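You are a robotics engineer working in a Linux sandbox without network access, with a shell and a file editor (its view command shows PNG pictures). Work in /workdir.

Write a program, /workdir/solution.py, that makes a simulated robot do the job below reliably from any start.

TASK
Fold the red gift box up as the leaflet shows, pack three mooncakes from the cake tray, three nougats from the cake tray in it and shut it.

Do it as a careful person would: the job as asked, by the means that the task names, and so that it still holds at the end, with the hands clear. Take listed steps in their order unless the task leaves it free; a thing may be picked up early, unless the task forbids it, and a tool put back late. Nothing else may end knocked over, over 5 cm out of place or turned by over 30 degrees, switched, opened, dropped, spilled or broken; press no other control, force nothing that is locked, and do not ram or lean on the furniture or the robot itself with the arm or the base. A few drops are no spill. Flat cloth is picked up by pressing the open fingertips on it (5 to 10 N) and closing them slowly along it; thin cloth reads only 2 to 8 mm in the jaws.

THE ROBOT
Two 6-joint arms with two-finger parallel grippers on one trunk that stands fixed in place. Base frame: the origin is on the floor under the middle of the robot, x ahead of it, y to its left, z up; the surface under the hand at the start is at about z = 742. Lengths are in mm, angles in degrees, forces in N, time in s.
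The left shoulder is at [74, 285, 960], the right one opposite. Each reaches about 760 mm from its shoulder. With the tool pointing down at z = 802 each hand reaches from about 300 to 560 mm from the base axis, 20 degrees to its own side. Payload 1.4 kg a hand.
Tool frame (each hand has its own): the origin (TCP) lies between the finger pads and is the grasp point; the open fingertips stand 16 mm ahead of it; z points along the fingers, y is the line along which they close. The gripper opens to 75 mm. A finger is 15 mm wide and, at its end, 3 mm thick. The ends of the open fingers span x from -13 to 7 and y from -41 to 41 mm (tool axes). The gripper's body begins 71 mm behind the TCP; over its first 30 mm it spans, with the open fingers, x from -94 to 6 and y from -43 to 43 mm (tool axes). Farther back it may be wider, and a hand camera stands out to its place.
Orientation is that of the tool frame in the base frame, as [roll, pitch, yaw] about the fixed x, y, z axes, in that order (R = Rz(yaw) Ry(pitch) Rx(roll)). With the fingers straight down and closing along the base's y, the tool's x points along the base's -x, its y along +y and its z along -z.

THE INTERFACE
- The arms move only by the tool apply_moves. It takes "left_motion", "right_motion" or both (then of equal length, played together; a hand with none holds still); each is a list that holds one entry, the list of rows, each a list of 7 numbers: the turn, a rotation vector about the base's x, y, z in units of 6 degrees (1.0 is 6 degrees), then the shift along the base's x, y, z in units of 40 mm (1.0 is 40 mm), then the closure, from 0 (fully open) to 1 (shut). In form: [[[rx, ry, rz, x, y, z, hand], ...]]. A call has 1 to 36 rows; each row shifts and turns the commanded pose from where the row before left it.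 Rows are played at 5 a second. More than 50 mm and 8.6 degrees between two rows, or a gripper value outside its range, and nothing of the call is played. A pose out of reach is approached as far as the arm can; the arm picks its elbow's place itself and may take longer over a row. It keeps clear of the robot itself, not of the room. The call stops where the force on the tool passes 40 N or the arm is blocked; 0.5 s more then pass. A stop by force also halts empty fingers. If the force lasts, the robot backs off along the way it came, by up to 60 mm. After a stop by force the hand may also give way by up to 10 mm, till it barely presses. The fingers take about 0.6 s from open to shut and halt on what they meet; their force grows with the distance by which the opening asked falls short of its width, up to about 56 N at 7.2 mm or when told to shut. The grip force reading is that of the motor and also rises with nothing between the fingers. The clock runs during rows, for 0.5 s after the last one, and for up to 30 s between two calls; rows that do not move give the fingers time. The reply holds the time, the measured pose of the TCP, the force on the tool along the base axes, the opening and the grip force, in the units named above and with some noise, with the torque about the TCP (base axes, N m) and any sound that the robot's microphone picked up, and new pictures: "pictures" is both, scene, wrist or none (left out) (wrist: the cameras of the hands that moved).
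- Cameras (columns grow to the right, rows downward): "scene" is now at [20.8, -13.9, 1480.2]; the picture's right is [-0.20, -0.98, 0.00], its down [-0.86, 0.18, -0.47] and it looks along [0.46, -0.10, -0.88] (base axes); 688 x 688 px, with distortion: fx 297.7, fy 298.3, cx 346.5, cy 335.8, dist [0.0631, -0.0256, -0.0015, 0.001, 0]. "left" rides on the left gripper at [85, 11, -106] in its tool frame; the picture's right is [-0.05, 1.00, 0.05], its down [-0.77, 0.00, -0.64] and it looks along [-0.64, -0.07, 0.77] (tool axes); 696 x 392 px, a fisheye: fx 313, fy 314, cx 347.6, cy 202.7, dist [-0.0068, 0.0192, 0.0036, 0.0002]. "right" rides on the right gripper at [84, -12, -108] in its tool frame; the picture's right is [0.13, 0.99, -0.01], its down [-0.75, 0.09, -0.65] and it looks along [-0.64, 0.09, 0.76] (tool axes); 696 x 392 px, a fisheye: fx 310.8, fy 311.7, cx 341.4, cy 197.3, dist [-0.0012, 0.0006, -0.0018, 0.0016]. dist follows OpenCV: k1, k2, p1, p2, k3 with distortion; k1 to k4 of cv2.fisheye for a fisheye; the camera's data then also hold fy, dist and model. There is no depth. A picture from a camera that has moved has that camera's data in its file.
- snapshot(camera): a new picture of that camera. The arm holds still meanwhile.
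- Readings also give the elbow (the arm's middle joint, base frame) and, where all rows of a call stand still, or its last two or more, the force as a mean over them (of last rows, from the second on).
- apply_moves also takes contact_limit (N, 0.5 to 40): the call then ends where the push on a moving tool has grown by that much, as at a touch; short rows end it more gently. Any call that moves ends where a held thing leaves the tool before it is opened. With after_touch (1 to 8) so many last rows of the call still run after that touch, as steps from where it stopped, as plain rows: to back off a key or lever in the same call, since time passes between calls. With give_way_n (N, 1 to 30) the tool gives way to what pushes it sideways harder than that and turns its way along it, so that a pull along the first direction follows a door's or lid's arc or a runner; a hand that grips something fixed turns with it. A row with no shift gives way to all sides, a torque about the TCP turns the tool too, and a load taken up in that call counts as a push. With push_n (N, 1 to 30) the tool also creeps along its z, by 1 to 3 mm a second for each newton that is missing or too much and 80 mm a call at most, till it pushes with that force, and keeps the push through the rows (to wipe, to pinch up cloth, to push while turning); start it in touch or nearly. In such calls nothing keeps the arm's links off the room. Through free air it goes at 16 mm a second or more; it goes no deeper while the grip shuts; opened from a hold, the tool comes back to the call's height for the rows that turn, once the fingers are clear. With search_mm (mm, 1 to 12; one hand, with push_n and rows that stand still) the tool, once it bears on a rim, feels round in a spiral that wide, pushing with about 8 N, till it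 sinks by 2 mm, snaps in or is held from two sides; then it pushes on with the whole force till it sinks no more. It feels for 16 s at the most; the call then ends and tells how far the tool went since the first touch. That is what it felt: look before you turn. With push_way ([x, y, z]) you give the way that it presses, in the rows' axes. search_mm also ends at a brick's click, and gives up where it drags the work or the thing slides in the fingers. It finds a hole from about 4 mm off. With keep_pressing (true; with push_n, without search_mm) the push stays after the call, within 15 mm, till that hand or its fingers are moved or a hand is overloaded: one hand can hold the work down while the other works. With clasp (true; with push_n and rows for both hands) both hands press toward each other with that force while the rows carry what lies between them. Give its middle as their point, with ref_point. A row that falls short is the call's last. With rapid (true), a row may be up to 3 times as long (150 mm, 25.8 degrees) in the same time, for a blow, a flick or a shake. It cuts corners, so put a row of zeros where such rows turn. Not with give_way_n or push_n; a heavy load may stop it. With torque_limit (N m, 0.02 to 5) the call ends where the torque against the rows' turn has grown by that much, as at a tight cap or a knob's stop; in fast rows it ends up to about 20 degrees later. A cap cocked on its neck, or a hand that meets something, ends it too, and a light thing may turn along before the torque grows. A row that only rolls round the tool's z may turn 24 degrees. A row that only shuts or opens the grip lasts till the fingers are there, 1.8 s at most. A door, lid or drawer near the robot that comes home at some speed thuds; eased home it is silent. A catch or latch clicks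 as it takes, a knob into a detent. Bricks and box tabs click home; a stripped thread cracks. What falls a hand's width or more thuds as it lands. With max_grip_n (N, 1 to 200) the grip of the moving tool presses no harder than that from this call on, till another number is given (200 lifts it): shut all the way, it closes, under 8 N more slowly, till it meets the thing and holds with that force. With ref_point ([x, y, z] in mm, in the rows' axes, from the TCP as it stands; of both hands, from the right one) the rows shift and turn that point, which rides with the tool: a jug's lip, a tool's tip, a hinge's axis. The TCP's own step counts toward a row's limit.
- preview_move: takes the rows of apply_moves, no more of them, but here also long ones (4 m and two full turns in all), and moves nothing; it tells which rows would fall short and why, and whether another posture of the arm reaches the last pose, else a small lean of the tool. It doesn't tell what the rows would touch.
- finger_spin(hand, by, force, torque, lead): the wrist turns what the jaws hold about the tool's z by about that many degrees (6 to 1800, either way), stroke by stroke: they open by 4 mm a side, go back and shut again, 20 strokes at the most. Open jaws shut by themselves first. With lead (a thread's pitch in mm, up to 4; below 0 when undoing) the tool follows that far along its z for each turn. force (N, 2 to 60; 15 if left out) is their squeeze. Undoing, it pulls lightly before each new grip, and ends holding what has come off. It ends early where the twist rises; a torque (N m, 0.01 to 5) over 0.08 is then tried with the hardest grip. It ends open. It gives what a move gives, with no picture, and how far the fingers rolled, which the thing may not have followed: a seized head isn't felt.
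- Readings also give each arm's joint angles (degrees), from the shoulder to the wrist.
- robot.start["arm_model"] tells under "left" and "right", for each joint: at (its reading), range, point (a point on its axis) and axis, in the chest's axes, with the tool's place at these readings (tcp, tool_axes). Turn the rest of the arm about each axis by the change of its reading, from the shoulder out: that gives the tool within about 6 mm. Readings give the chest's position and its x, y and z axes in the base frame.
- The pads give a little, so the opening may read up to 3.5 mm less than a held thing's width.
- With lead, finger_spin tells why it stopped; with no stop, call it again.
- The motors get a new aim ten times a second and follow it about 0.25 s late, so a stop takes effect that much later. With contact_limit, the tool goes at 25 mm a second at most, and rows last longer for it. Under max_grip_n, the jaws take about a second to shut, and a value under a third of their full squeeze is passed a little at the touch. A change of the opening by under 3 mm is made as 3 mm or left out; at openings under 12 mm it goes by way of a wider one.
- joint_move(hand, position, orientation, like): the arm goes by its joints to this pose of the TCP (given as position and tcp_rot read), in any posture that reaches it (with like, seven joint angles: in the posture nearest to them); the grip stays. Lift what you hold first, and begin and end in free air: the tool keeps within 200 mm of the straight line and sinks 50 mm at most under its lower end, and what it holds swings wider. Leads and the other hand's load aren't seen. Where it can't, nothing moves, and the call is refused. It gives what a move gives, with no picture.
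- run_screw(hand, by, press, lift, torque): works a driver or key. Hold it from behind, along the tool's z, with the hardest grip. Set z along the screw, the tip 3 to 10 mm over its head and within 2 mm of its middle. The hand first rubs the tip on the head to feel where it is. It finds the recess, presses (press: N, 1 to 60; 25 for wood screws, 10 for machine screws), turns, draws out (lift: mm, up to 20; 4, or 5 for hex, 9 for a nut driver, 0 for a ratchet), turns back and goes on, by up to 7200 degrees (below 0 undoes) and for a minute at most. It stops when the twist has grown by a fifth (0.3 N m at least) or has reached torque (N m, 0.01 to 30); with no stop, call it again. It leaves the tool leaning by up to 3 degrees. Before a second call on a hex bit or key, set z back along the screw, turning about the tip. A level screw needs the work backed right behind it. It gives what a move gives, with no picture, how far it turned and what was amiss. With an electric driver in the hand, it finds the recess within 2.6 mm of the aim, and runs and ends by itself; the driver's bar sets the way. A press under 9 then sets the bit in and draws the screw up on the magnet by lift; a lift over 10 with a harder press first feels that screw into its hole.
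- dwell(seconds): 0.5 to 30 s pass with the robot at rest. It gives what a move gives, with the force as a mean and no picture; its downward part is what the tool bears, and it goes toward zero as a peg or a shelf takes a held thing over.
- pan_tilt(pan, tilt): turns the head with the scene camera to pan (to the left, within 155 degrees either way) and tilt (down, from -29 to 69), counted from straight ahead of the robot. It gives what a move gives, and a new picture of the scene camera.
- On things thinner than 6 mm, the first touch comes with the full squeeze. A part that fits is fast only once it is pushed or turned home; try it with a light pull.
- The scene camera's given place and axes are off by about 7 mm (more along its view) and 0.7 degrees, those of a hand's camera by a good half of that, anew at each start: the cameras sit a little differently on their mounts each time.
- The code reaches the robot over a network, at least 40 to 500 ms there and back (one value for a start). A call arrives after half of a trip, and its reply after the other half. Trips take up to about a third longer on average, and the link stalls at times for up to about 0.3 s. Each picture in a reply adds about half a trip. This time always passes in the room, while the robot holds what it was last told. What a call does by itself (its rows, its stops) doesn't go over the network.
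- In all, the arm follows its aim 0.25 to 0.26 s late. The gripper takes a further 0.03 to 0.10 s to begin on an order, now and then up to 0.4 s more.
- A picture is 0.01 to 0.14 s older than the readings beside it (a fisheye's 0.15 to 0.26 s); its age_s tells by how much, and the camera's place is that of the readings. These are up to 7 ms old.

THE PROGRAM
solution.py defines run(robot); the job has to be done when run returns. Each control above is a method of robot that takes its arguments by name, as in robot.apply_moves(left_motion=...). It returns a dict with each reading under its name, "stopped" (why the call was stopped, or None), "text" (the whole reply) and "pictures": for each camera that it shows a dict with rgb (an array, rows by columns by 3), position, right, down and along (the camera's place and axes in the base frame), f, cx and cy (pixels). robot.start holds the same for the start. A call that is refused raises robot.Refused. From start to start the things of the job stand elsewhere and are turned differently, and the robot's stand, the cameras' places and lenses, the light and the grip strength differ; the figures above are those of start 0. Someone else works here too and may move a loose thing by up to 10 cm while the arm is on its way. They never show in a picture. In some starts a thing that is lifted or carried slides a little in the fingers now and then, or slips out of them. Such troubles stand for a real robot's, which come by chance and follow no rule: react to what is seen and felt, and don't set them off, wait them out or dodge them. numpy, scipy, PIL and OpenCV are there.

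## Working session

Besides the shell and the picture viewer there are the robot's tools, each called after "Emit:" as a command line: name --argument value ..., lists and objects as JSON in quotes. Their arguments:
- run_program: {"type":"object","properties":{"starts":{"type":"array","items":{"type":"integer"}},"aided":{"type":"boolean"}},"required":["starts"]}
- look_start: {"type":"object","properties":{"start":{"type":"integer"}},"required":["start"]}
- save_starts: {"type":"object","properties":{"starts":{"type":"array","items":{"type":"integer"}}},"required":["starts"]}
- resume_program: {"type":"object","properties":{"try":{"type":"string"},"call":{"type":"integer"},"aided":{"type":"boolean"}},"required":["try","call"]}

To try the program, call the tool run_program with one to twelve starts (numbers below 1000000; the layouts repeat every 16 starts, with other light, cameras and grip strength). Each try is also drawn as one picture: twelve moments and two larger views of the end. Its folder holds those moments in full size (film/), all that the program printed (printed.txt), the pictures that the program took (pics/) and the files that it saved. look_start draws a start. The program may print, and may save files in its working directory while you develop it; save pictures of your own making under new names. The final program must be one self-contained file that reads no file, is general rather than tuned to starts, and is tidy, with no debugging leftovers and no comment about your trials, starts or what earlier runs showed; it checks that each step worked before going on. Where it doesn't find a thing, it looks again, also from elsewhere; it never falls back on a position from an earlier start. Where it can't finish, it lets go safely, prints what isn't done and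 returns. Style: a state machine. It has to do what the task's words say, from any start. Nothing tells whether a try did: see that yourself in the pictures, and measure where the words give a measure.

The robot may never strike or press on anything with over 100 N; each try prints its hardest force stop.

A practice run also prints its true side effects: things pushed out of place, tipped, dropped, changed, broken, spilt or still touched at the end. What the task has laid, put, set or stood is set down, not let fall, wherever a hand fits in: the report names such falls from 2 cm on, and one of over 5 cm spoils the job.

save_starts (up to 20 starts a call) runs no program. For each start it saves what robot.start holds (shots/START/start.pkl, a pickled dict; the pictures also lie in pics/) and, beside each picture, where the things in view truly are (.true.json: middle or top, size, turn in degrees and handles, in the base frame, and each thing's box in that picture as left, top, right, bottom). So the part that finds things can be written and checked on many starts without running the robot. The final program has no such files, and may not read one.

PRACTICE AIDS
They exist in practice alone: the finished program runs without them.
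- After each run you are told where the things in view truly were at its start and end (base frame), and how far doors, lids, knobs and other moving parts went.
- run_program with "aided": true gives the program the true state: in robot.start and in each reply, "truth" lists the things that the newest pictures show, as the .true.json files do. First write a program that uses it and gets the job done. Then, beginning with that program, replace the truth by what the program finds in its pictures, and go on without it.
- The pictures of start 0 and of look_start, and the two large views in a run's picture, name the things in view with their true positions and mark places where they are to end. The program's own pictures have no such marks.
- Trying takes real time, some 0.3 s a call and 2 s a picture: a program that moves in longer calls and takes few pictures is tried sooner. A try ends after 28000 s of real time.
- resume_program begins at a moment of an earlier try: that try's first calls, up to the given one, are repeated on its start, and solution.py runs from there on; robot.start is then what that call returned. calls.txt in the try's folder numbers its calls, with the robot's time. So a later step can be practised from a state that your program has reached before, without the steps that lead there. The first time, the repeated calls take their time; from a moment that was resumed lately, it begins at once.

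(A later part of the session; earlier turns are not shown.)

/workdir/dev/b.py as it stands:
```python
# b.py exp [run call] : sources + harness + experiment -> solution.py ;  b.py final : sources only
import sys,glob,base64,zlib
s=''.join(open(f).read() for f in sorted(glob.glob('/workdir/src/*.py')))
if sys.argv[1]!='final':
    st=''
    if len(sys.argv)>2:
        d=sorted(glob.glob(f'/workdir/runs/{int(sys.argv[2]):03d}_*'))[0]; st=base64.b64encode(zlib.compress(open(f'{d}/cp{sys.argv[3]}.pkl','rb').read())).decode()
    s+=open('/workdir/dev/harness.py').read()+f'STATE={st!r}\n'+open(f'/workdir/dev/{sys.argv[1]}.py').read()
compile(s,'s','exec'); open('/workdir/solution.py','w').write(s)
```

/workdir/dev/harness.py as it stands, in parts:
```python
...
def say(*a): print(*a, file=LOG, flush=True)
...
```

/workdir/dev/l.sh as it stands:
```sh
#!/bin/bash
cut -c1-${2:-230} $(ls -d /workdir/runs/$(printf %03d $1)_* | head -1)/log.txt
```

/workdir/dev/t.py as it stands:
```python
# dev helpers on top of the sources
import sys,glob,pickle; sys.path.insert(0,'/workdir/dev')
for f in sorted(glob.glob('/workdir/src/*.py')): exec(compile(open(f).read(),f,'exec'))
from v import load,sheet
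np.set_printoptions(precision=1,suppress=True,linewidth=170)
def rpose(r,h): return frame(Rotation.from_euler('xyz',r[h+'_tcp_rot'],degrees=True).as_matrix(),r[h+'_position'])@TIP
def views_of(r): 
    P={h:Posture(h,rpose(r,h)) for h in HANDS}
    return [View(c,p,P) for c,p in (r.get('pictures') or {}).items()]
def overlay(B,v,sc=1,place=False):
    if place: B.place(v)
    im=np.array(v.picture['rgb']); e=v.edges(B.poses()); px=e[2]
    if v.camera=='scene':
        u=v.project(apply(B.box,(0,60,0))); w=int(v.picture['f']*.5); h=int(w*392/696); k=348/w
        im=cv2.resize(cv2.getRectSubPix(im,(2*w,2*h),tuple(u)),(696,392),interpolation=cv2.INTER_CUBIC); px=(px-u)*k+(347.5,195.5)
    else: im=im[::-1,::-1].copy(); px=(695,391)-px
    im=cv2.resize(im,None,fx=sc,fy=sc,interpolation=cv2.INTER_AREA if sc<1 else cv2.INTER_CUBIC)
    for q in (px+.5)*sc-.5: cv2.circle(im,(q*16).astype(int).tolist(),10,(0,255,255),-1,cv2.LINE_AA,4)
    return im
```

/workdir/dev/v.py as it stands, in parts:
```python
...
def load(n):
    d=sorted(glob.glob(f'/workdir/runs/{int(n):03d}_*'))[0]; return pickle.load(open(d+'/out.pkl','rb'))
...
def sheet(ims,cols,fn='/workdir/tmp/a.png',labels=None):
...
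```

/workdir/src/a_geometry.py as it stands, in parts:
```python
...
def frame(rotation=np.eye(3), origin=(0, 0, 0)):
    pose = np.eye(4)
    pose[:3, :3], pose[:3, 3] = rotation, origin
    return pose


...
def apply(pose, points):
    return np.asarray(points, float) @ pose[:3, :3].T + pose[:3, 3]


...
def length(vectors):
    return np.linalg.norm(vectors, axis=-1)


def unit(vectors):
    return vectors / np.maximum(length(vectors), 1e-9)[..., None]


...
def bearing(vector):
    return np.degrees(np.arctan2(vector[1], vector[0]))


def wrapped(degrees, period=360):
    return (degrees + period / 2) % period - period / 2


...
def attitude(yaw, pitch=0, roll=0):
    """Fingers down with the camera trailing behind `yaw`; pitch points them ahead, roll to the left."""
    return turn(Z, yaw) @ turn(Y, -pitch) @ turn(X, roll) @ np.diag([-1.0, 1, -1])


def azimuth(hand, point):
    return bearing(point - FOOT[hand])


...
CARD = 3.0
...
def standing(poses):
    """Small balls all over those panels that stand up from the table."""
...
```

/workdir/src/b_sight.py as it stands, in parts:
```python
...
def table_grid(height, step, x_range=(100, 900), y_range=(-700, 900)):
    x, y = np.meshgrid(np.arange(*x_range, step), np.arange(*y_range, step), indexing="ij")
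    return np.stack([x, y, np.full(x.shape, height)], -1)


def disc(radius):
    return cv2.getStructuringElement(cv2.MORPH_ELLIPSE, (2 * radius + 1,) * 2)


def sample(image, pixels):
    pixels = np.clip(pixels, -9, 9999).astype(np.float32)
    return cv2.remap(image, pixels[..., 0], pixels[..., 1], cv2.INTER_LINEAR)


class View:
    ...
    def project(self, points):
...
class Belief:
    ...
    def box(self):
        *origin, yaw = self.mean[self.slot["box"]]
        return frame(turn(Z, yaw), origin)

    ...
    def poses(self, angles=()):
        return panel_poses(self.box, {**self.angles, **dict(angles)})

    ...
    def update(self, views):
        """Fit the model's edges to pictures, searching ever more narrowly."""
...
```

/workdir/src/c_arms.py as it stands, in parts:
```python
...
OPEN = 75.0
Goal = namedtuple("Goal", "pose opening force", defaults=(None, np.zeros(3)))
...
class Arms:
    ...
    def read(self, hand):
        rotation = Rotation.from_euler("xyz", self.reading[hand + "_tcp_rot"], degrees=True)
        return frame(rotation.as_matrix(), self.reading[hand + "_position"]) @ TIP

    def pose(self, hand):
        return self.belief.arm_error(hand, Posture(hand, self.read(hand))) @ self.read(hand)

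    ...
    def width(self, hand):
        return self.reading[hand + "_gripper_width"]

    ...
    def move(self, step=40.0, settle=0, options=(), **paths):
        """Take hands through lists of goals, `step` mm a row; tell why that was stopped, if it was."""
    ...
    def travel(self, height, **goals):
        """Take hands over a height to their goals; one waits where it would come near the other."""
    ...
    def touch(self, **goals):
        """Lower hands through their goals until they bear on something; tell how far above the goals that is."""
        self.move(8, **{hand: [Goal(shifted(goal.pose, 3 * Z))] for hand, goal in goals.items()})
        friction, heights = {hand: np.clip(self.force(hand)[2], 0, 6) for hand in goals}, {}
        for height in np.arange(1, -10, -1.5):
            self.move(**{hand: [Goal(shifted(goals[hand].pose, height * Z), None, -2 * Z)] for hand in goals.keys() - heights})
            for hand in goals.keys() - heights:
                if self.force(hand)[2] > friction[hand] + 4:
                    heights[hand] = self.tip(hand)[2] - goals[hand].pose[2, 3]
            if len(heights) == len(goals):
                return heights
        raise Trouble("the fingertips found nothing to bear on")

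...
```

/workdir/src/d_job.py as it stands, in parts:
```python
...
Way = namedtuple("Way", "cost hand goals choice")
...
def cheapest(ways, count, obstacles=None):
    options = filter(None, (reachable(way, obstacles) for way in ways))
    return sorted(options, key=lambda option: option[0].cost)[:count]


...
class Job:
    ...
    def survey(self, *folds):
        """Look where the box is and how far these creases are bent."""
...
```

View /workdir/tmp/a.png

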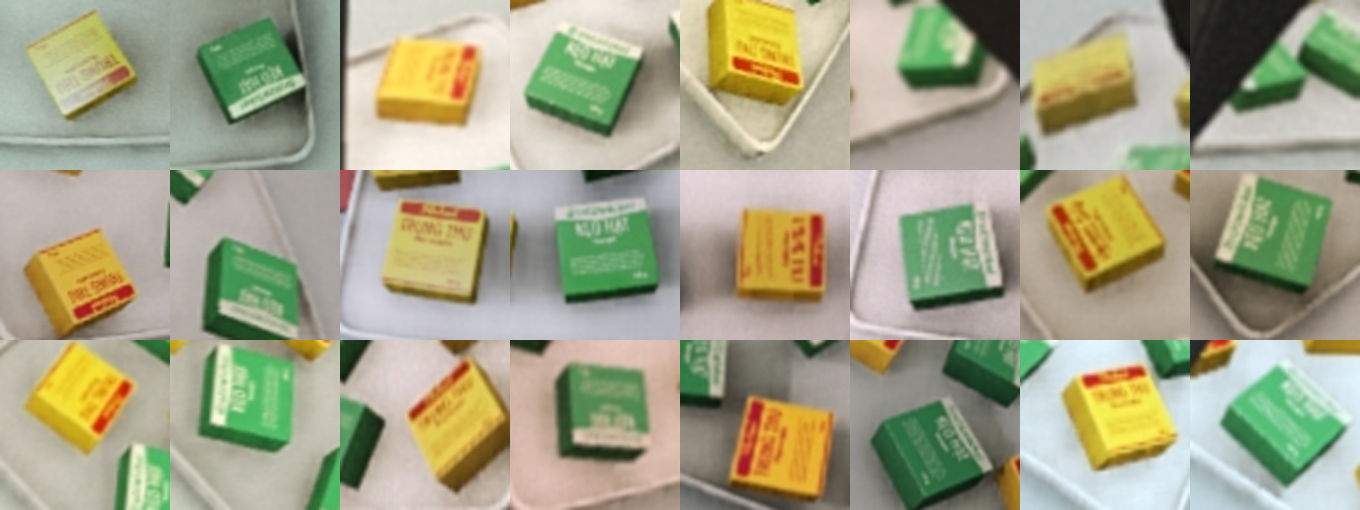

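```bash
cd /workdir && cat > src/bb_things.py <<'E'
# ---------------------------------------------------------------- cakes, tray and table

KINDS = ("mooncake", "nougat")
CAKE_HEIGHT = 20.5
TRAY_FLOOR = 4.0
Cake = namedtuple("Cake", "kind foot yaw size match")


def climb(score, start, spread, count=400, rounds=9):
    """The numbers near `start` that score best, and their score: the best of each round seed the next."""
    random = np.random.default_rng(0)
    trials = start + spread * random.uniform(-1, 1, (3 * count, len(start)))
    for number in range(rounds):
        scores = score(trials)
        best = trials[np.argsort(-scores)[:count // 16]]
        trials = np.r_[best, random.choice(best, count) + spread * 0.25 * 0.65 ** number * random.normal(size=(count, len(start)))]
    return best[0], scores.max()


def make_wrapper():
    """Points on a cake of size one, with their normals and areas; the band on its top counts against its colour."""
    steps = (np.arange(9) - 4) / 9
    patches = [((x, y, 1), Z, (1 if x < 0.3 else -0.4) / 81) for x in steps for y in steps]
    for normal in (X, Y, -X, -Y):
        patches += [(normal / 2 + step * np.cross(normal, Z) + level * Z, normal, 0.43 / 36)
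                    for step in steps for level in (np.arange(4) + 0.5) / 4]
    return [np.array(column, float) for column in zip(*patches)]


WRAPPER_PLACE, WRAPPER_NORMAL, WRAPPER_AREA = make_wrapper()


def cake_colour(view, kind):
    """For each pixel, from 1 where it has the colour of this kind of cake to -1 where it has not."""
    pale = view.rgb[view.rgb.min(2) > np.maximum(0.7 * view.rgb.max(2), 90)]
    white = np.median(np.r_[pale, [(128, 128, 128)]], 0)
    red, green, blue = np.moveaxis(view.rgb * (white.mean() / white), -1, 0)
    if kind == "mooncake":
        colour = (np.minimum(red, green) - blue) / (np.maximum(red, green) + 20) - 0.26
    else:
        colour = (green - np.maximum(red, blue)) / (green + 20) - 0.14
    return (np.clip(colour * 10, -1, 1) * np.maximum(view.clear, colour > 0)).astype(np.float32)


def fit_cake(views, colours, guess, spread):
    """The cake near a guess that fits the pictures best."""
    def score(trials):
        turns = Rotation.from_euler("z", trials[:, 2:3], degrees=True).as_matrix().transpose(0, 2, 1)
        sizes, total = trials[:, 3], 0
        points = (WRAPPER_PLACE @ turns) * np.c_[sizes, sizes, np.full(len(sizes), CAKE_HEIGHT)][:, None]
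        points += np.c_[trials[:, :2], np.full(len(sizes), guess.foot[2])][:, None]
        for view, colour in zip(views, colours):
            shown = np.maximum(WRAPPER_NORMAL @ turns @ unit(view.pose[:3, 3] - guess.foot), 0) * WRAPPER_AREA
            total += (sample(colour, view.project(points)) * shown).sum(1) * (sizes / 48) ** 2
        return total / len(views) - 0.02 * np.maximum(abs(sizes - 48) - 5, 0) ** 2

    (x, y, yaw, size), match = climb(score, np.r_[guess.foot[:2], 0, 48], np.array([spread, spread, 180, 5]))
    return Cake(guess.kind, np.array([x, y, guess.foot[2]]), yaw, size, match)


def find_cakes(view, floor):
    """The cakes that a picture shows, best first: patches of their colour that are as large as a cake and no larger."""
    grid = table_grid(floor + CAKE_HEIGHT, 4)
    cakes = []
    for kind in KINDS:
        colour = cake_colour(view, kind)
        patch = (sample(colour, view.project(grid)) > 0).astype(np.float32)
        for _ in range(6):
            fill = cv2.blur(patch, (9, 9)) - 0.8 * cv2.blur(patch, (25, 25))
            place = grid.reshape(-1, 3)[fill.argmax()] - CAKE_HEIGHT * Z
            if fill.max() < 0.3:
                break
            cakes.append(fit_cake([view], [colour], Cake(kind, place, 0, 48, 0), 12))
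            patch[length(grid - CAKE_HEIGHT * Z - cakes[-1].foot) < 36] = 0
    return sorted(cakes, key=lambda cake: -cake.match)


E
cat > tmp/c2.py <<'E'
exec(open('/workdir/dev/p.py').read().split("if __name__")[0])
import json,time
def truth(k):
    T={}
    for f in glob.glob(f'/workdir/shots/{k}/pics/*.true.json'):
        J=json.load(open(f))
        for t in J if isinstance(J,list) else J['things']: T[t['name'],tuple(t.get('centre',()))]=t
    return list(T.values())
if __name__=='__main__':
  for k in range(16):
    st=pickle.load(open(f'/workdir/shots/{k}/start.pkl','rb')); T=truth(k)
    C=[t for t in T if t['name'] in KINDS]; z=np.mean([t['centre'][2] for t in C])-10.2
    o=''
    for v in views_of(st):
        if v.camera=='left': continue
        t0=time.time(); F=find_cakes(v,z); o+=' | %s %.1fs'%(v.camera[0],time.time()-t0)
        for c in F:
            t=min((t for t in C if t['name']==c.kind),key=lambda t:length(t['centre']-c.foot),default=None)
            d=(c.foot-t['centre'])[:2] if t else np.array([99,99])
            o+=' %s%.2f(%d,%d,%d)'%(c.kind[0],c.match,*d,wrapped(c.yaw-t['yaw'],90)) if length(d)<35 else ' X%s%.2f@%d,%d'%(c.kind[0],c.match,*c.foot[:2])
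    print(k,len(C),o)
E
python tmp/c2.py
```

```text
0 6  | s 0.5s m0.91(-8,-3,0) m0.80(-10,-6,0) m0.78(-8,-3,3) n0.69(-7,4,2) n0.54(-15,0,0) n0.50(-17,-9,0) | r 0.5s m1.00(29,12,-2) m0.94(11,-9,0) m0.81(22,8,-1) n0.75(17,7,-2) n0.75(17,4,0) n0.72(15,8,0) m0.11(11,2,-1)
1 6  | s 0.6s n1.06(8,6,-1) Xm0.99@832,799 m0.97(11,13,2) m0.93(4,5,3) Xm0.93@792,824 m0.92(11,6,5) n0.88(7,10,0) Xm0.86@754,858 n0.77(6,9,-1) | r 0.5s n0.98(4,6,-3) n0.87(-1,7,-2) n0.83(1,2,-3) m0.77(6,-1,-2) m0.73(4,8,-4) m0.52(15,-4,0) Xm-0.05@780,915
2 6  | s 0.6s m0.99(3,5,0) m0.98(2,12,0) m0.90(4,7,3) n0.78(-1,6,1) n0.77(-2,7,0) n0.76(-3,7,3) Xm0.49@921,800 Xm0.49@913,780 | r 0.7s Xm0.93@580,-6 m0.90(13,3,41) m0.85(-28,-19,34) Xm0.78@427,-105 n0.61(31,4,-3) m0.56(28,3,-13) n0.46(-5,-20,13) n0.45(23,2,-7) n0.33(-25,-2,0) m0.24(5,-9,14)
3 6  | s 0.6s m0.98(7,-11,4) m0.97(12,-1,-6) m0.94(11,-5,-7) Xm0.90@890,803 Xm0.86@840,847 Xm0.86@860,806 n0.66(3,-6,0) n0.49(4,-3,-1) n0.47(5,-15,-1) | r 0.7s m0.56(3,14,-7) n0.39(0,17,-14) n0.37(-3,15,-10) n0.35(2,18,-18) m0.34(-8,7,1) n0.28(0,0,-40) m0.15(-7,9,-13) Xm0.05@344,-105 Xm0.04@331,-224 Xm-0.06@901,887
4 6  | s 0.4s n0.99(22,9,1) n0.90(16,12,0) n0.85(12,12,0) m0.83(23,17,0) m0.75(20,23,0) m0.67(13,15,0) | r 0.7s Xm0.79@869,736 Xm0.78@891,765 n0.70(-11,-7,0) n0.67(-11,-8,-3) m0.66(-6,-4,0) m0.63(-11,-5,-8) n0.57(-17,-13,-4) m0.55(-13,-7,0) n0.38(-16,-1,1) n0.25(-33,-5,11) Xm0.07@830,667
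5 6  | s 0.6s n1.04(2,12,0) n0.97(4,11,0) m0.92(4,14,-1) n0.90(0,14,0) m0.85(3,10,0) Xm0.26@898,858 Xm0.19@841,901 Xm0.19@867,875 Xm0.06@863,825 | r 0.4s n1.01(5,-5,0) n0.99(5,-6,1) n0.98(3,-3,0) m0.97(6,-2,2) m0.92(3,-8,1) m0.76(5,-5,1)
6 6  | s 0.6s n0.86(2,21,2) n0.82(0,26,0) m0.70(0,23,4) Xm0.70@916,764 m0.66(5,25,-4) m0.58(2,25,-3) n0.33(0,23,-18) Xm0.23@885,821 Xm0.03@867,854 | r 0.6s Xm0.97@810,769 n0.92(0,-8,0) n0.89(0,-9,-1) n0.85(-2,2,0) m0.84(2,-9,0) m0.82(0,-11,2) m0.81(4,-8,0) Xm0.45@790,720 Xm0.21@727,728
7 6  | s 0.6s m1.05(2,-3,5) n1.02(0,2,1) n1.01(-6,-9,0) n0.98(-2,1,0) n0.97(-3,2,0) m0.97(0,0,1) m0.96(5,0,0) m0.79(-8,-2,2) m0.57(1,-1,0) | r 0.6s n1.13(19,3,1) n1.06(9,-10,-1) m1.06(23,-5,0) m1.04(22,5,0) m0.99(23,8,-4) n0.98(12,-12,0) m0.88(21,-2,-2) m0.87(16,3,3)
8 6  | s 0.5s n0.98(11,6,0) m0.93(14,5,-2) m0.86(19,11,2) n0.86(12,4,2) n0.83(8,4,0) m0.82(17,11,-3) | r 0.7s m0.88(9,-2,0) n0.87(5,-5,-2) m0.84(10,-3,3) n0.75(7,-7,-1) m0.71(8,-8,13) m0.53(18,25,35) n0.52(3,-12,2) Xm0.51@380,-69 n0.47(-7,-20,1) n0.06(0,-22,7)
9 6  | s 0.5s m1.06(8,8,1) m1.03(8,8,4) m1.00(9,17,-4) n0.62(6,13,0) n0.39(4,13,0) n0.24(3,13,0) | r 0.7s m0.96(4,-22,2) m0.89(5,-21,5) m0.88(3,-23,5) n0.57(0,-31,2) Xn0.50@351,-64 Xn0.50@407,-28 Xn0.48@513,-16 Xm0.44@413,-138 Xm0.02@870,866 Xm-0.01@847,835
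10 6  | s 0.6s Xm1.03@894,576 Xm0.96@904,544 Xm0.87@882,629 m0.80(0,-5,1) m0.79(4,0,2) m0.77(-1,-12,2) n0.76(-1,-5,1) n0.70(4,5,0) n0.61(0,-1,1) | r 0.4s m0.81(-18,-15,0) m0.79(-11,-21,0) n0.78(-14,-12,0) n0.78(-12,-2,-1) m0.76(-15,-14,0) n0.46(-18,-11,-6)
11 6  | s 0.6s m0.90(5,2,-1) m0.90(5,3,-2) m0.87(8,5,-4) Xm0.86@839,769 Xm0.86@803,807 n0.84(1,2,0) n0.82(2,2,0) Xm0.78@780,840 n0.70(0,2,3) | r 0.6s m0.81(-13,-8,-3) n0.78(-13,-11,2) m0.76(-11,-12,2) m0.76(-15,-13,4) m0.71(-19,-15,5) n0.70(-18,-17,2) m0.62(-26,-19,2) n0.41(-23,-14,6)
12 6  | s 0.5s n0.78(15,-11,0) n0.74(14,0,-1) n0.71(26,0,2) m0.62(13,-3,2) m0.51(21,0,3) m0.45(20,0,-2) | r 0.6s n0.89(0,-21,-1) m0.78(-2,-13,1) n0.74(-4,-12,-1) n0.73(-2,-11,-1) m0.71(7,-10,-1) m0.62(-1,-11,-1) Xm0.01@914,488
13 6  | s 0.6s Xm0.98@836,624 m0.95(4,0,-1) Xm0.94@795,609 m0.91(7,0,-3) m0.86(-2,0,3) Xm0.83@740,602 n0.48(2,-4,-2) n0.47(0,0,1) n0.33(-4,3,7) | r 0.5s m1.13(-8,-6,3) m1.01(-6,-4,2) m0.96(-4,-7,6) n0.67(-15,-6,1) n0.59(-11,-3,3) n0.56(-19,-3,1) Xm0.01@640,530
14 6  | s 0.7s Xm0.94@892,579 n0.91(-1,-9,0) Xm0.88@892,543 m0.88(0,-9,2) Xm0.85@877,621 m0.81(0,-10,1) n0.73(8,-3,2) m0.67(7,-7,0) n0.60(-1,-19,-1) | r 0.4s n1.02(-5,-5,-2) n1.01(0,-5,-2) m0.95(2,4,-2) m0.90(1,-2,-1) m0.85(-3,6,0)
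15 6  | s 0.5s m0.97(12,10,9) m0.93(11,10,0) m0.92(10,10,0) m0.84(9,19,-1) n0.70(8,15,0) n0.50(7,17,0) n0.49(3,0,-15) | r 0.6s m1.03(20,-8,-1) n0.96(10,-10,0) m0.96(15,0,0) m0.95(22,-1,0) n0.86(12,-9,-2) n0.85(10,-6,0) m0.76(13,-7,2) m0.44(-10,-12,-1)
```

```bash
cd /workdir && cat > tmp/c3.py <<'E'
exec(open('/workdir/tmp/c2.py').read().split("if __name__=='__main__':\n  for")[0])
ims=[]
for k in range(16):
    st=pickle.load(open(f'/workdir/shots/{k}/start.pkl','rb')); T=truth(k)
    C=np.array([t['centre'] for t in T if t['name'] in KINDS]); c=C.mean(0)
    v=[v for v in views_of(st) if v.camera=='scene'][0]
    g=table_grid(c[2],2.5,(c[0]-215,c[0]+215),(c[1]-215,c[1]+215))[:171,:171]
    ims.append(sample(np.array(v.picture['rgb']),v.project(g))[::-1,::-1].copy())
sheet(ims,8,labels=[str(k) for k in range(16)])
E
python tmp/c3.py
```

```text
(no output)
```

View /workdir/tmp/a.png

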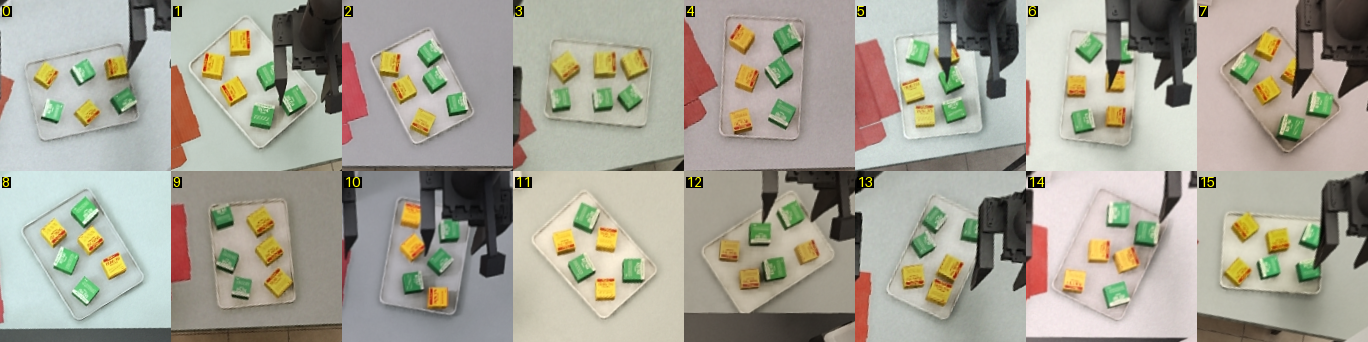

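```bash
cd /workdir && cat > tmp/c3.py <<'E'
exec(open('/workdir/tmp/c2.py').read().split("if __name__=='__main__':\n  for")[0])
ims=[]
for k in range(16):
    st=pickle.load(open(f'/workdir/shots/{k}/start.pkl','rb'))
    v=[v for v in views_of(st) if v.camera=='scene'][0]
    g=table_grid(742,4.5,(100,950),(-800,730))
    ims.append(sample(np.array(v.picture['rgb']),v.project(g))[::-1,::-1].copy())
sheet(ims,4,labels=[str(k) for k in range(16)])
E
python tmp/c3.py
```

```text
(no output)
```

View /workdir/tmp/a.png

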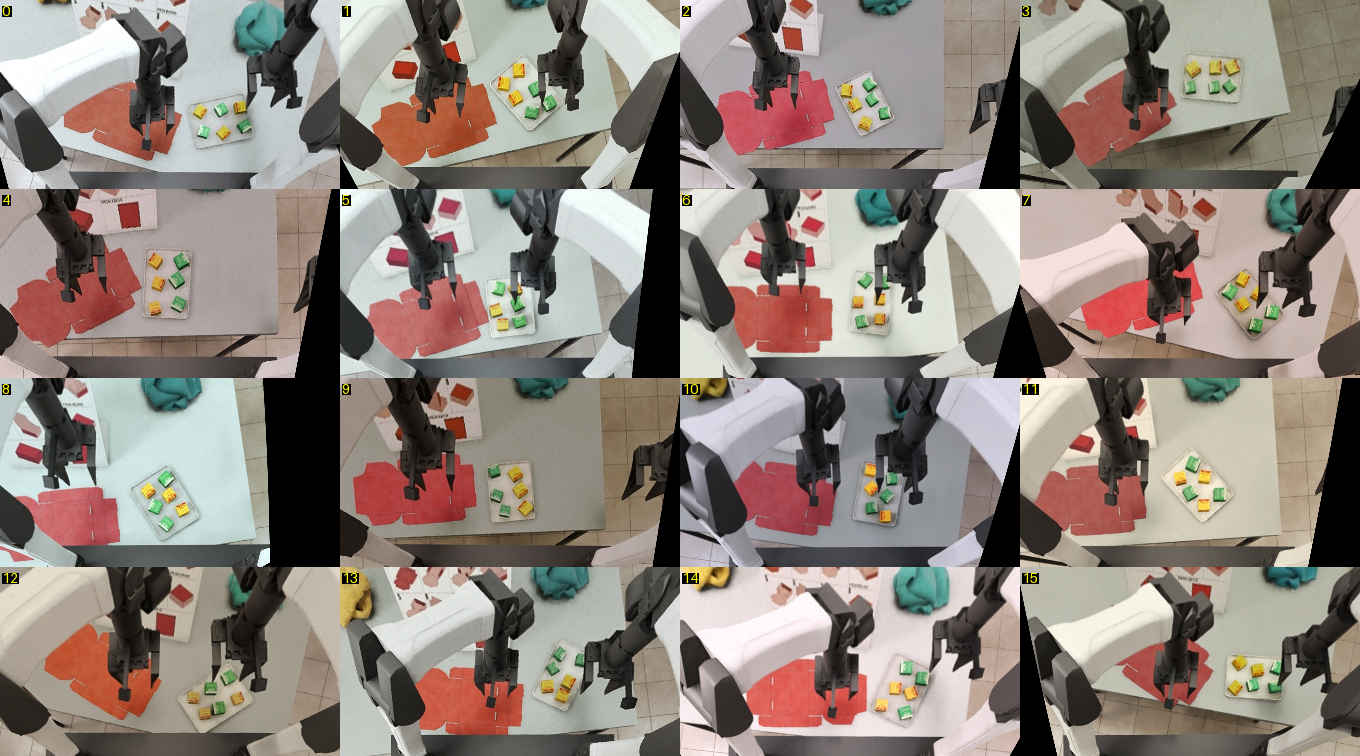

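```bash
cd /workdir && python - <<'E'
s=open('src/bb_things.py').read()
s=s.replace("colour = (green - np.maximum(red, blue)) / (green + 20) - 0.14","colour = 1.8 * (green - np.maximum(red, blue)) / (green + 20) - 0.19")
open('src/bb_things.py','w').write(s)
s=open('src/c_arms.py').read()
s=s.replace("np.arange(1, -10, -1.5)","np.arange(1, -16, -1.5)")
open('src/c_arms.py','w').write(s)
E
cat > dev/e7.py <<'E'
CELLS = {"mooncake": [(x, 36, CARD / 2) for x in (59, 0, -59)], "nougat": [(x, -30, CARD / 2) for x in (59, 0, -59)]}
def at_cake(foot, yaw, height, opening):
    return Goal(frame(attitude(yaw, 18), foot + height * Z), opening)
def pack(j, cake, cell):
    A=j.arms; B=j.belief; hand='right'
    ways=[Way(0,hand,[at_cake(cake.foot,cake.yaw+t,h,OPEN) for h in (50,0)],cake.yaw+t) for t in (0,90,180,270)]
    ways=[w._replace(cost=.05*abs(wrapped(w.choice-azimuth(hand,cake.foot)))) for w in ways]
    w=cheapest(ways,1,standing(B.poses()))[0][0]; yaw=w.choice
    A.travel(j.table+110,**{hand:w.goals[0]})
    def refit(cake,spread):
        v=B.place(A.view(hand)); c=fit_cake([v],[cake_colour(v,cake.kind)],cake,spread); say('  cake',c.foot,'%.0f %.1f %.2f'%c[2:]); return c
    cake=refit(cake,25); yaw+=wrapped(cake.yaw-yaw,90)
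    A.move(15,**{hand:[at_cake(cake.foot,yaw,30,72)]})
    h=A.touch(**{hand:at_cake(cake.foot,yaw,4,72)})[hand]
    cake=cake._replace(foot=cake.foot+(h+4-1.5)*Z)
    A.move(15,1,**{hand:[at_cake(cake.foot,yaw,6,72)]})
    cake=refit(cake,8); yaw+=wrapped(cake.yaw-yaw,90)
    A.move(10,**{hand:[at_cake(cake.foot,yaw,5,cake.size+12)]})
    A.move(10,4,dict(max_grip_n=4),**{hand:[at_cake(cake.foot,yaw,5,0)]})
    say('  grip',A.reading[hand+'_grasp_force'],A.width(hand))
    A.move(12,**{hand:[at_cake(cake.foot,yaw,35,0)]})
    at=lambda t,h,o=0:at_cake(apply(B.box,cell),bearing(B.box[:,0])+t,h,o)
    t=cheapest([Way(0,hand,[at(t,h,55) for h in (75,5)],t) for t in (0,180)],1)[0][0].choice
    A.travel(j.table+78,**{hand:at(t,75)})
    v=A.view(hand); v.clear*=1-cv2.dilate((np.maximum(*[cake_colour(v,k) for k in KINDS])>0).astype(np.uint8),disc(14)); B.update([v])
    A.move(12,**{hand:[at(t,30)]}); A.move(8,1,**{hand:[at(t,6.5)]}); 
    A.move(8,3,**{hand:[at(t,6.5,A.width(hand)+8)]})
    A.move(15,**{hand:[at(t,75,None)]})
    c=refit(cake._replace(foot=apply(B.box,cell)),8); say('  off',apply(np.linalg.inv(B.box),c.foot)-cell)
def main(j):
    A=j.arms; B=j.belief
    A.travel(960, right=Goal(frame(attitude(-40, 15), (250, -500, 980)), OPEN))
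    v=B.place(A.view('scene')); cakes=[c for c in find_cakes(v,j.table+TRAY_FLOOR) if c.foot[0]<700]
    for c in cakes: say(c.kind,c.foot,'%.0f %.1f %.2f'%c[2:])
    for kind in KINDS:
        for cake,cell in zip([c for c in cakes if c.kind==kind],CELLS[kind]): pack(j,cake,cell)
    A.move(10,1,dict(max_grip_n=200),right=[Goal(A.pose('right'),OPEN)])
    j.survey()
E
python dev/b.py e7 83 413 && python dev/fake.py | tail -5
```

```text
  grip 0.1 0.0
  cake [346.4  -4.4 744.7] 169 42.3 -0.63
  off [ 2.6 -0.2  0. ]
== end @522 t=0
```

Emit:
resume_program --try "083_start0" --call 413 --aided true

```text
start 0: the program ran to its end; ended at 1050 s after 119 calls; force stops 0; side effects: mooncake was let fall 4 cm into its place; picture: runs/086_start0/film.png
truly, at the start (base frame, mm): red gift box middle [425.0, 126.0, 744.0], turned -20.0 degrees; mooncake middle [471.0, -344.0, 756.0], turned 10.0 degrees; red gift box inside top [425.0, 128.0, 745.0], turned -20.0 degrees; mooncake middle [358.0, -272.0, 756.0], turned 133.0 degrees; mooncake middle [450.0, -170.0, 756.0], turned 145.0 degrees; nougat middle [388.0, -363.0, 756.0], turned 123.0 degrees; nougat middle [361.0, -186.0, 756.0], turned -17.0 degrees; nougat middle [459.0, -262.0, 756.0], turned 31.0 degrees; red gift box left front ear middle [265.0, 66.0, 744.0], turned to -0.0 degrees (shut 90.0, open 0.0); cake tray middle [414.0, -260.0, 749.0], turned -167.0 degrees; red gift box wall top middle [375.0, -8.0, 744.0], turned to -0.0 degrees (shut 90.0, open 0.0); red gift box inner wall middle [364.0, -35.0, 744.0], turned to -0.0 degrees (shut 90.0, open 0.0); red gift box front wall middle [385.0, 20.0, 744.0], turned to -0.0 degrees (shut 90.0, open 0.0); red gift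 box left side middle [305.0, 171.0, 744.0], turned to 0.0 degrees (shut 90.0, open 0.0); red gift box right front ear middle [505.0, -24.0, 744.0], turned to 0.0 degrees (shut 90.0, open 0.0); red gift box left back ear middle [344.0, 276.0, 744.0], turned to 0.0 degrees (shut 90.0, open 0.0)
truly, at the end (base frame, mm): red gift box middle [411.0, 24.0, 744.0], turned -10.0 degrees; mooncake middle [468.0, -350.0, 756.0], turned 12.0 degrees; red gift box inside top [411.0, 26.0, 745.0], turned -10.0 degrees; mooncake middle [408.0, 63.0, 755.0], turned 75.0 degrees; mooncake middle [353.0, 72.0, 755.0], turned 79.0 degrees; nougat middle [456.0, -12.0, 755.0], turned 171.0 degrees; nougat middle [401.0, -3.0, 755.0], turned -10.0 degrees; nougat middle [341.0, 5.0, 755.0], turned -11.0 degrees; red gift box wall top middle [396.0, -58.0, 797.0], turned to 83.1 degrees (shut 90.0, open 0.0); red gift box front wall middle [396.0, -61.0, 770.0], turned to 89.5 degrees (shut 90.0, open 0.0); cake tray middle [412.0, -260.0, 749.0], turned -168.0 degrees; red gift box inner wall middle [397.0, -54.0, 772.0], turned to 96.1 degrees (shut 90.0, open 0.0); red gift box left lid wing middle [355.0, 239.0, 823.0], turned to 100.7 degrees (shut 90.0, open 0.0); red gift box lid flap middle [459.0, 292.0, 860.0], turned to 86.3 degrees (shut 90.0, open 0.0); red gift box left side middle [311.0, 42.0, 770.0], turned to 88.9 degrees (shut 90.0, open 0.0); red gift box lid middle [448.0, 228.0, 804.0], turned to -0.8 degrees (shut 90.0, open 0.0)
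truly, parts that move: red gift box left front ear turns from 90 (shut) to 0 (open) degrees: -0 at the start, -0 to 89.6 on the way, 89.6 at the end; red gift box wall top turns from 90 (shut) to 0 (open) degrees: -0 at the start, -0 to 83.1 on the way, 83.1 at the end; red gift box inner wall turns from 90 (shut) to 0 (open) degrees: -0 at the start, -0 to 96.1 on the way, 96.1 at the end; red gift box front wall turns from 90 (shut) to 0 (open) degrees: -0 at the start, -0 to 89.5 on the way, 89.5 at the end; red gift box left side turns from 90 (shut) to 0 (open) degrees: 0 at the start, 0 to 88.9 on the way, 88.9 at the end; red gift box right front ear turns from 90 (shut) to 0 (open) degrees: 0 at the start, 0 to 0 on the way, 0 at the end; red gift box left back ear turns from 90 (shut) to 0 (open) degrees: 0 at the start, 0 to 85.5 on the way, 85.5 at the end; red gift box left lid wing turns from 90 (shut) to 0 (open) degrees: 100.7 at the start, 100.7 to 100.7 on the way, 100.7 at the end
```

```bash
cd /workdir && dev/l.sh 86 150 | sed -n '1,34p'; dev/l.sh 86 150 | sed -n '35,$p' | grep -v '^#[^!]*$'
```

```text
#414 r[-54.5 -534.6 236.3] F(-2 2 -2) w75 lbe=86 rlw=100 bw=27
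mooncake [ 466.4 -365.   745.7] -72 48.3 0.81
mooncake [ 451.9 -184.4  745.7] -32 47.7 0.79
mooncake [ 355.6 -288.3  745.7] -47 47.4 0.79
nougat [ 388.8 -370.2  745.7] 35 45.4 0.69
nougat [ 453.  -273.5  745.7] 122 43.8 0.68
nougat [ 353.4 -205.3  745.7] -107 45.1 0.67
#416 r[132.1 -360.7 54.9] F(-0 0 1) w75
  cake [ 468.6 -361.3  745.7] 9 53.9 0.96
#418 r[132.1 -356.4 33.4] F(0 -1 -0) w72
#419 r[131.2 -357.6 10.9] F(0 0 0) w72
#420 r[127.9 -357.9 7.4] F(-6 0 1) w72
#421 r[127.9 -357.5 5.6] F(1 -1 2) w72
#422 r[127.7 -357.6 5.3] F(-1 -0 3) w72
#423 r[127.5 -357.6 4.6] F(-2 0 8) w72
#424 r[130.9 -356.6 8.2] F(4 -1 -1) w72
  cake [ 467.2 -363.5  746.3] 5 53.7 0.79
#426 r[130.6 -358.7 7.6] F(2 -1 -1) w66
#427 r[131.0 -360.6 8.1] F(3 -0 2) w50
  grip 6.6 49.6
#428 r[128.2 -360.4 34.7] F(0 -0 -4) w50
#429 r[57.9 36.7 77.7] F(6 6 -0) w0 rbe=96 rs=89
   fit r1.00 [408.4  15.2 743.5 -11.1] fw=89 wt=89(83) iw=90(96) bw=27 lf=85 ls=88 lfe=90 lbe=84 llw=100 rs=89 rfe=90 rbe=96 rlw=100
#431 r[58.9 36.8 31.2] F(-8 -6 1) w0
#432 r[58.6 34.4 7.7] F(5 5 -2) w0
#433 r[58.3 34.4 7.2] F(1 2 1) w8
#434 r[59.6 35.5 76.5] F(-3 -3 -0) w8
  cake [487.6  47.  745. ] 174 42.7 -0.42
  off [12.6 10.5  0. ]
#436 r[81.8 -187.9 50.8] F(0 0 1) w75
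  cake [ 447.3 -178.4  745.7] 57 53.4 0.84
#438 r[74.2 -182.9 31.9] F(1 -0 1) w72
#439 r[73.6 -183.4 10.4] F(-4 -0 2) w72
#440 r[71.5 -184.9 7.6] F(0 0 2) w72
  cake [ 446.8 -176.1  746.9] 58 53.8 0.75
  grip 4.4 45.8
   fit r1.00 [408.2  15.  743.8 -11.1] wt=89(83) iw=90(96)
  cake [414.6  50.1 745.3] -16 50.9 0.95
  off [-0.5 -0.3  0. ]
  cake [ 352.4 -272.7  745.7] 40 49.7 0.92
  cake [ 352.  -278.1  748.4] 41 53.9 0.88
  grip 8.3 44.2
   fit r0.99 [408.3  15.  744.2 -11. ] wt=89(83) iw=90(96)
  cake [372.3  53.1 745.7] -100 51.5 0.89
  off [16.4 -5.5  0. ]
  cake [ 372.2 -374.6  745.7] -148 47.9 0.90
  cake [ 373.4 -379.7  748.7] -60 51.7 0.86
  grip 4.0 43.8
   fit r1.00 [408.1  14.8 744.3 -11.1] wt=89(83) iw=90(96)
  cake [460.1 -27.  745.8] -10 51.5 0.85
  off [ 0.1 -1.   0. ]
  cake [ 448.3 -270.9  745.7] 118 46.9 0.91
  cake [ 450.2 -270.5  747.8] 120 49.5 0.88
  grip 5.2 43.8
   fit r0.98 [408.1  14.7 744.3 -11.1] wt=89(83) iw=90(96)
  cake [407.   -9.5 745.8] 77 53.9 1.05
  off [3.6 6.  0. ]
  cake [ 361.1 -203.   745.7] -17 53.1 0.92
  cake [ 356.5 -202.1  747.8] -17 51.6 0.82
  grip 6.1 43.7
   fit r1.00 [408.   14.7 744.5 -11.1] wt=89(83) iw=90(96)
  cake [360.1  -0.7 746. ] 79 52.7 0.94
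  off [14.9  5.6  0. ]
   fit s0.97 l0.90 r0.90 [407.7  14.8 744.5 -11.2] wt=89(83) iw=90(96)
== end @532 t=1049
```

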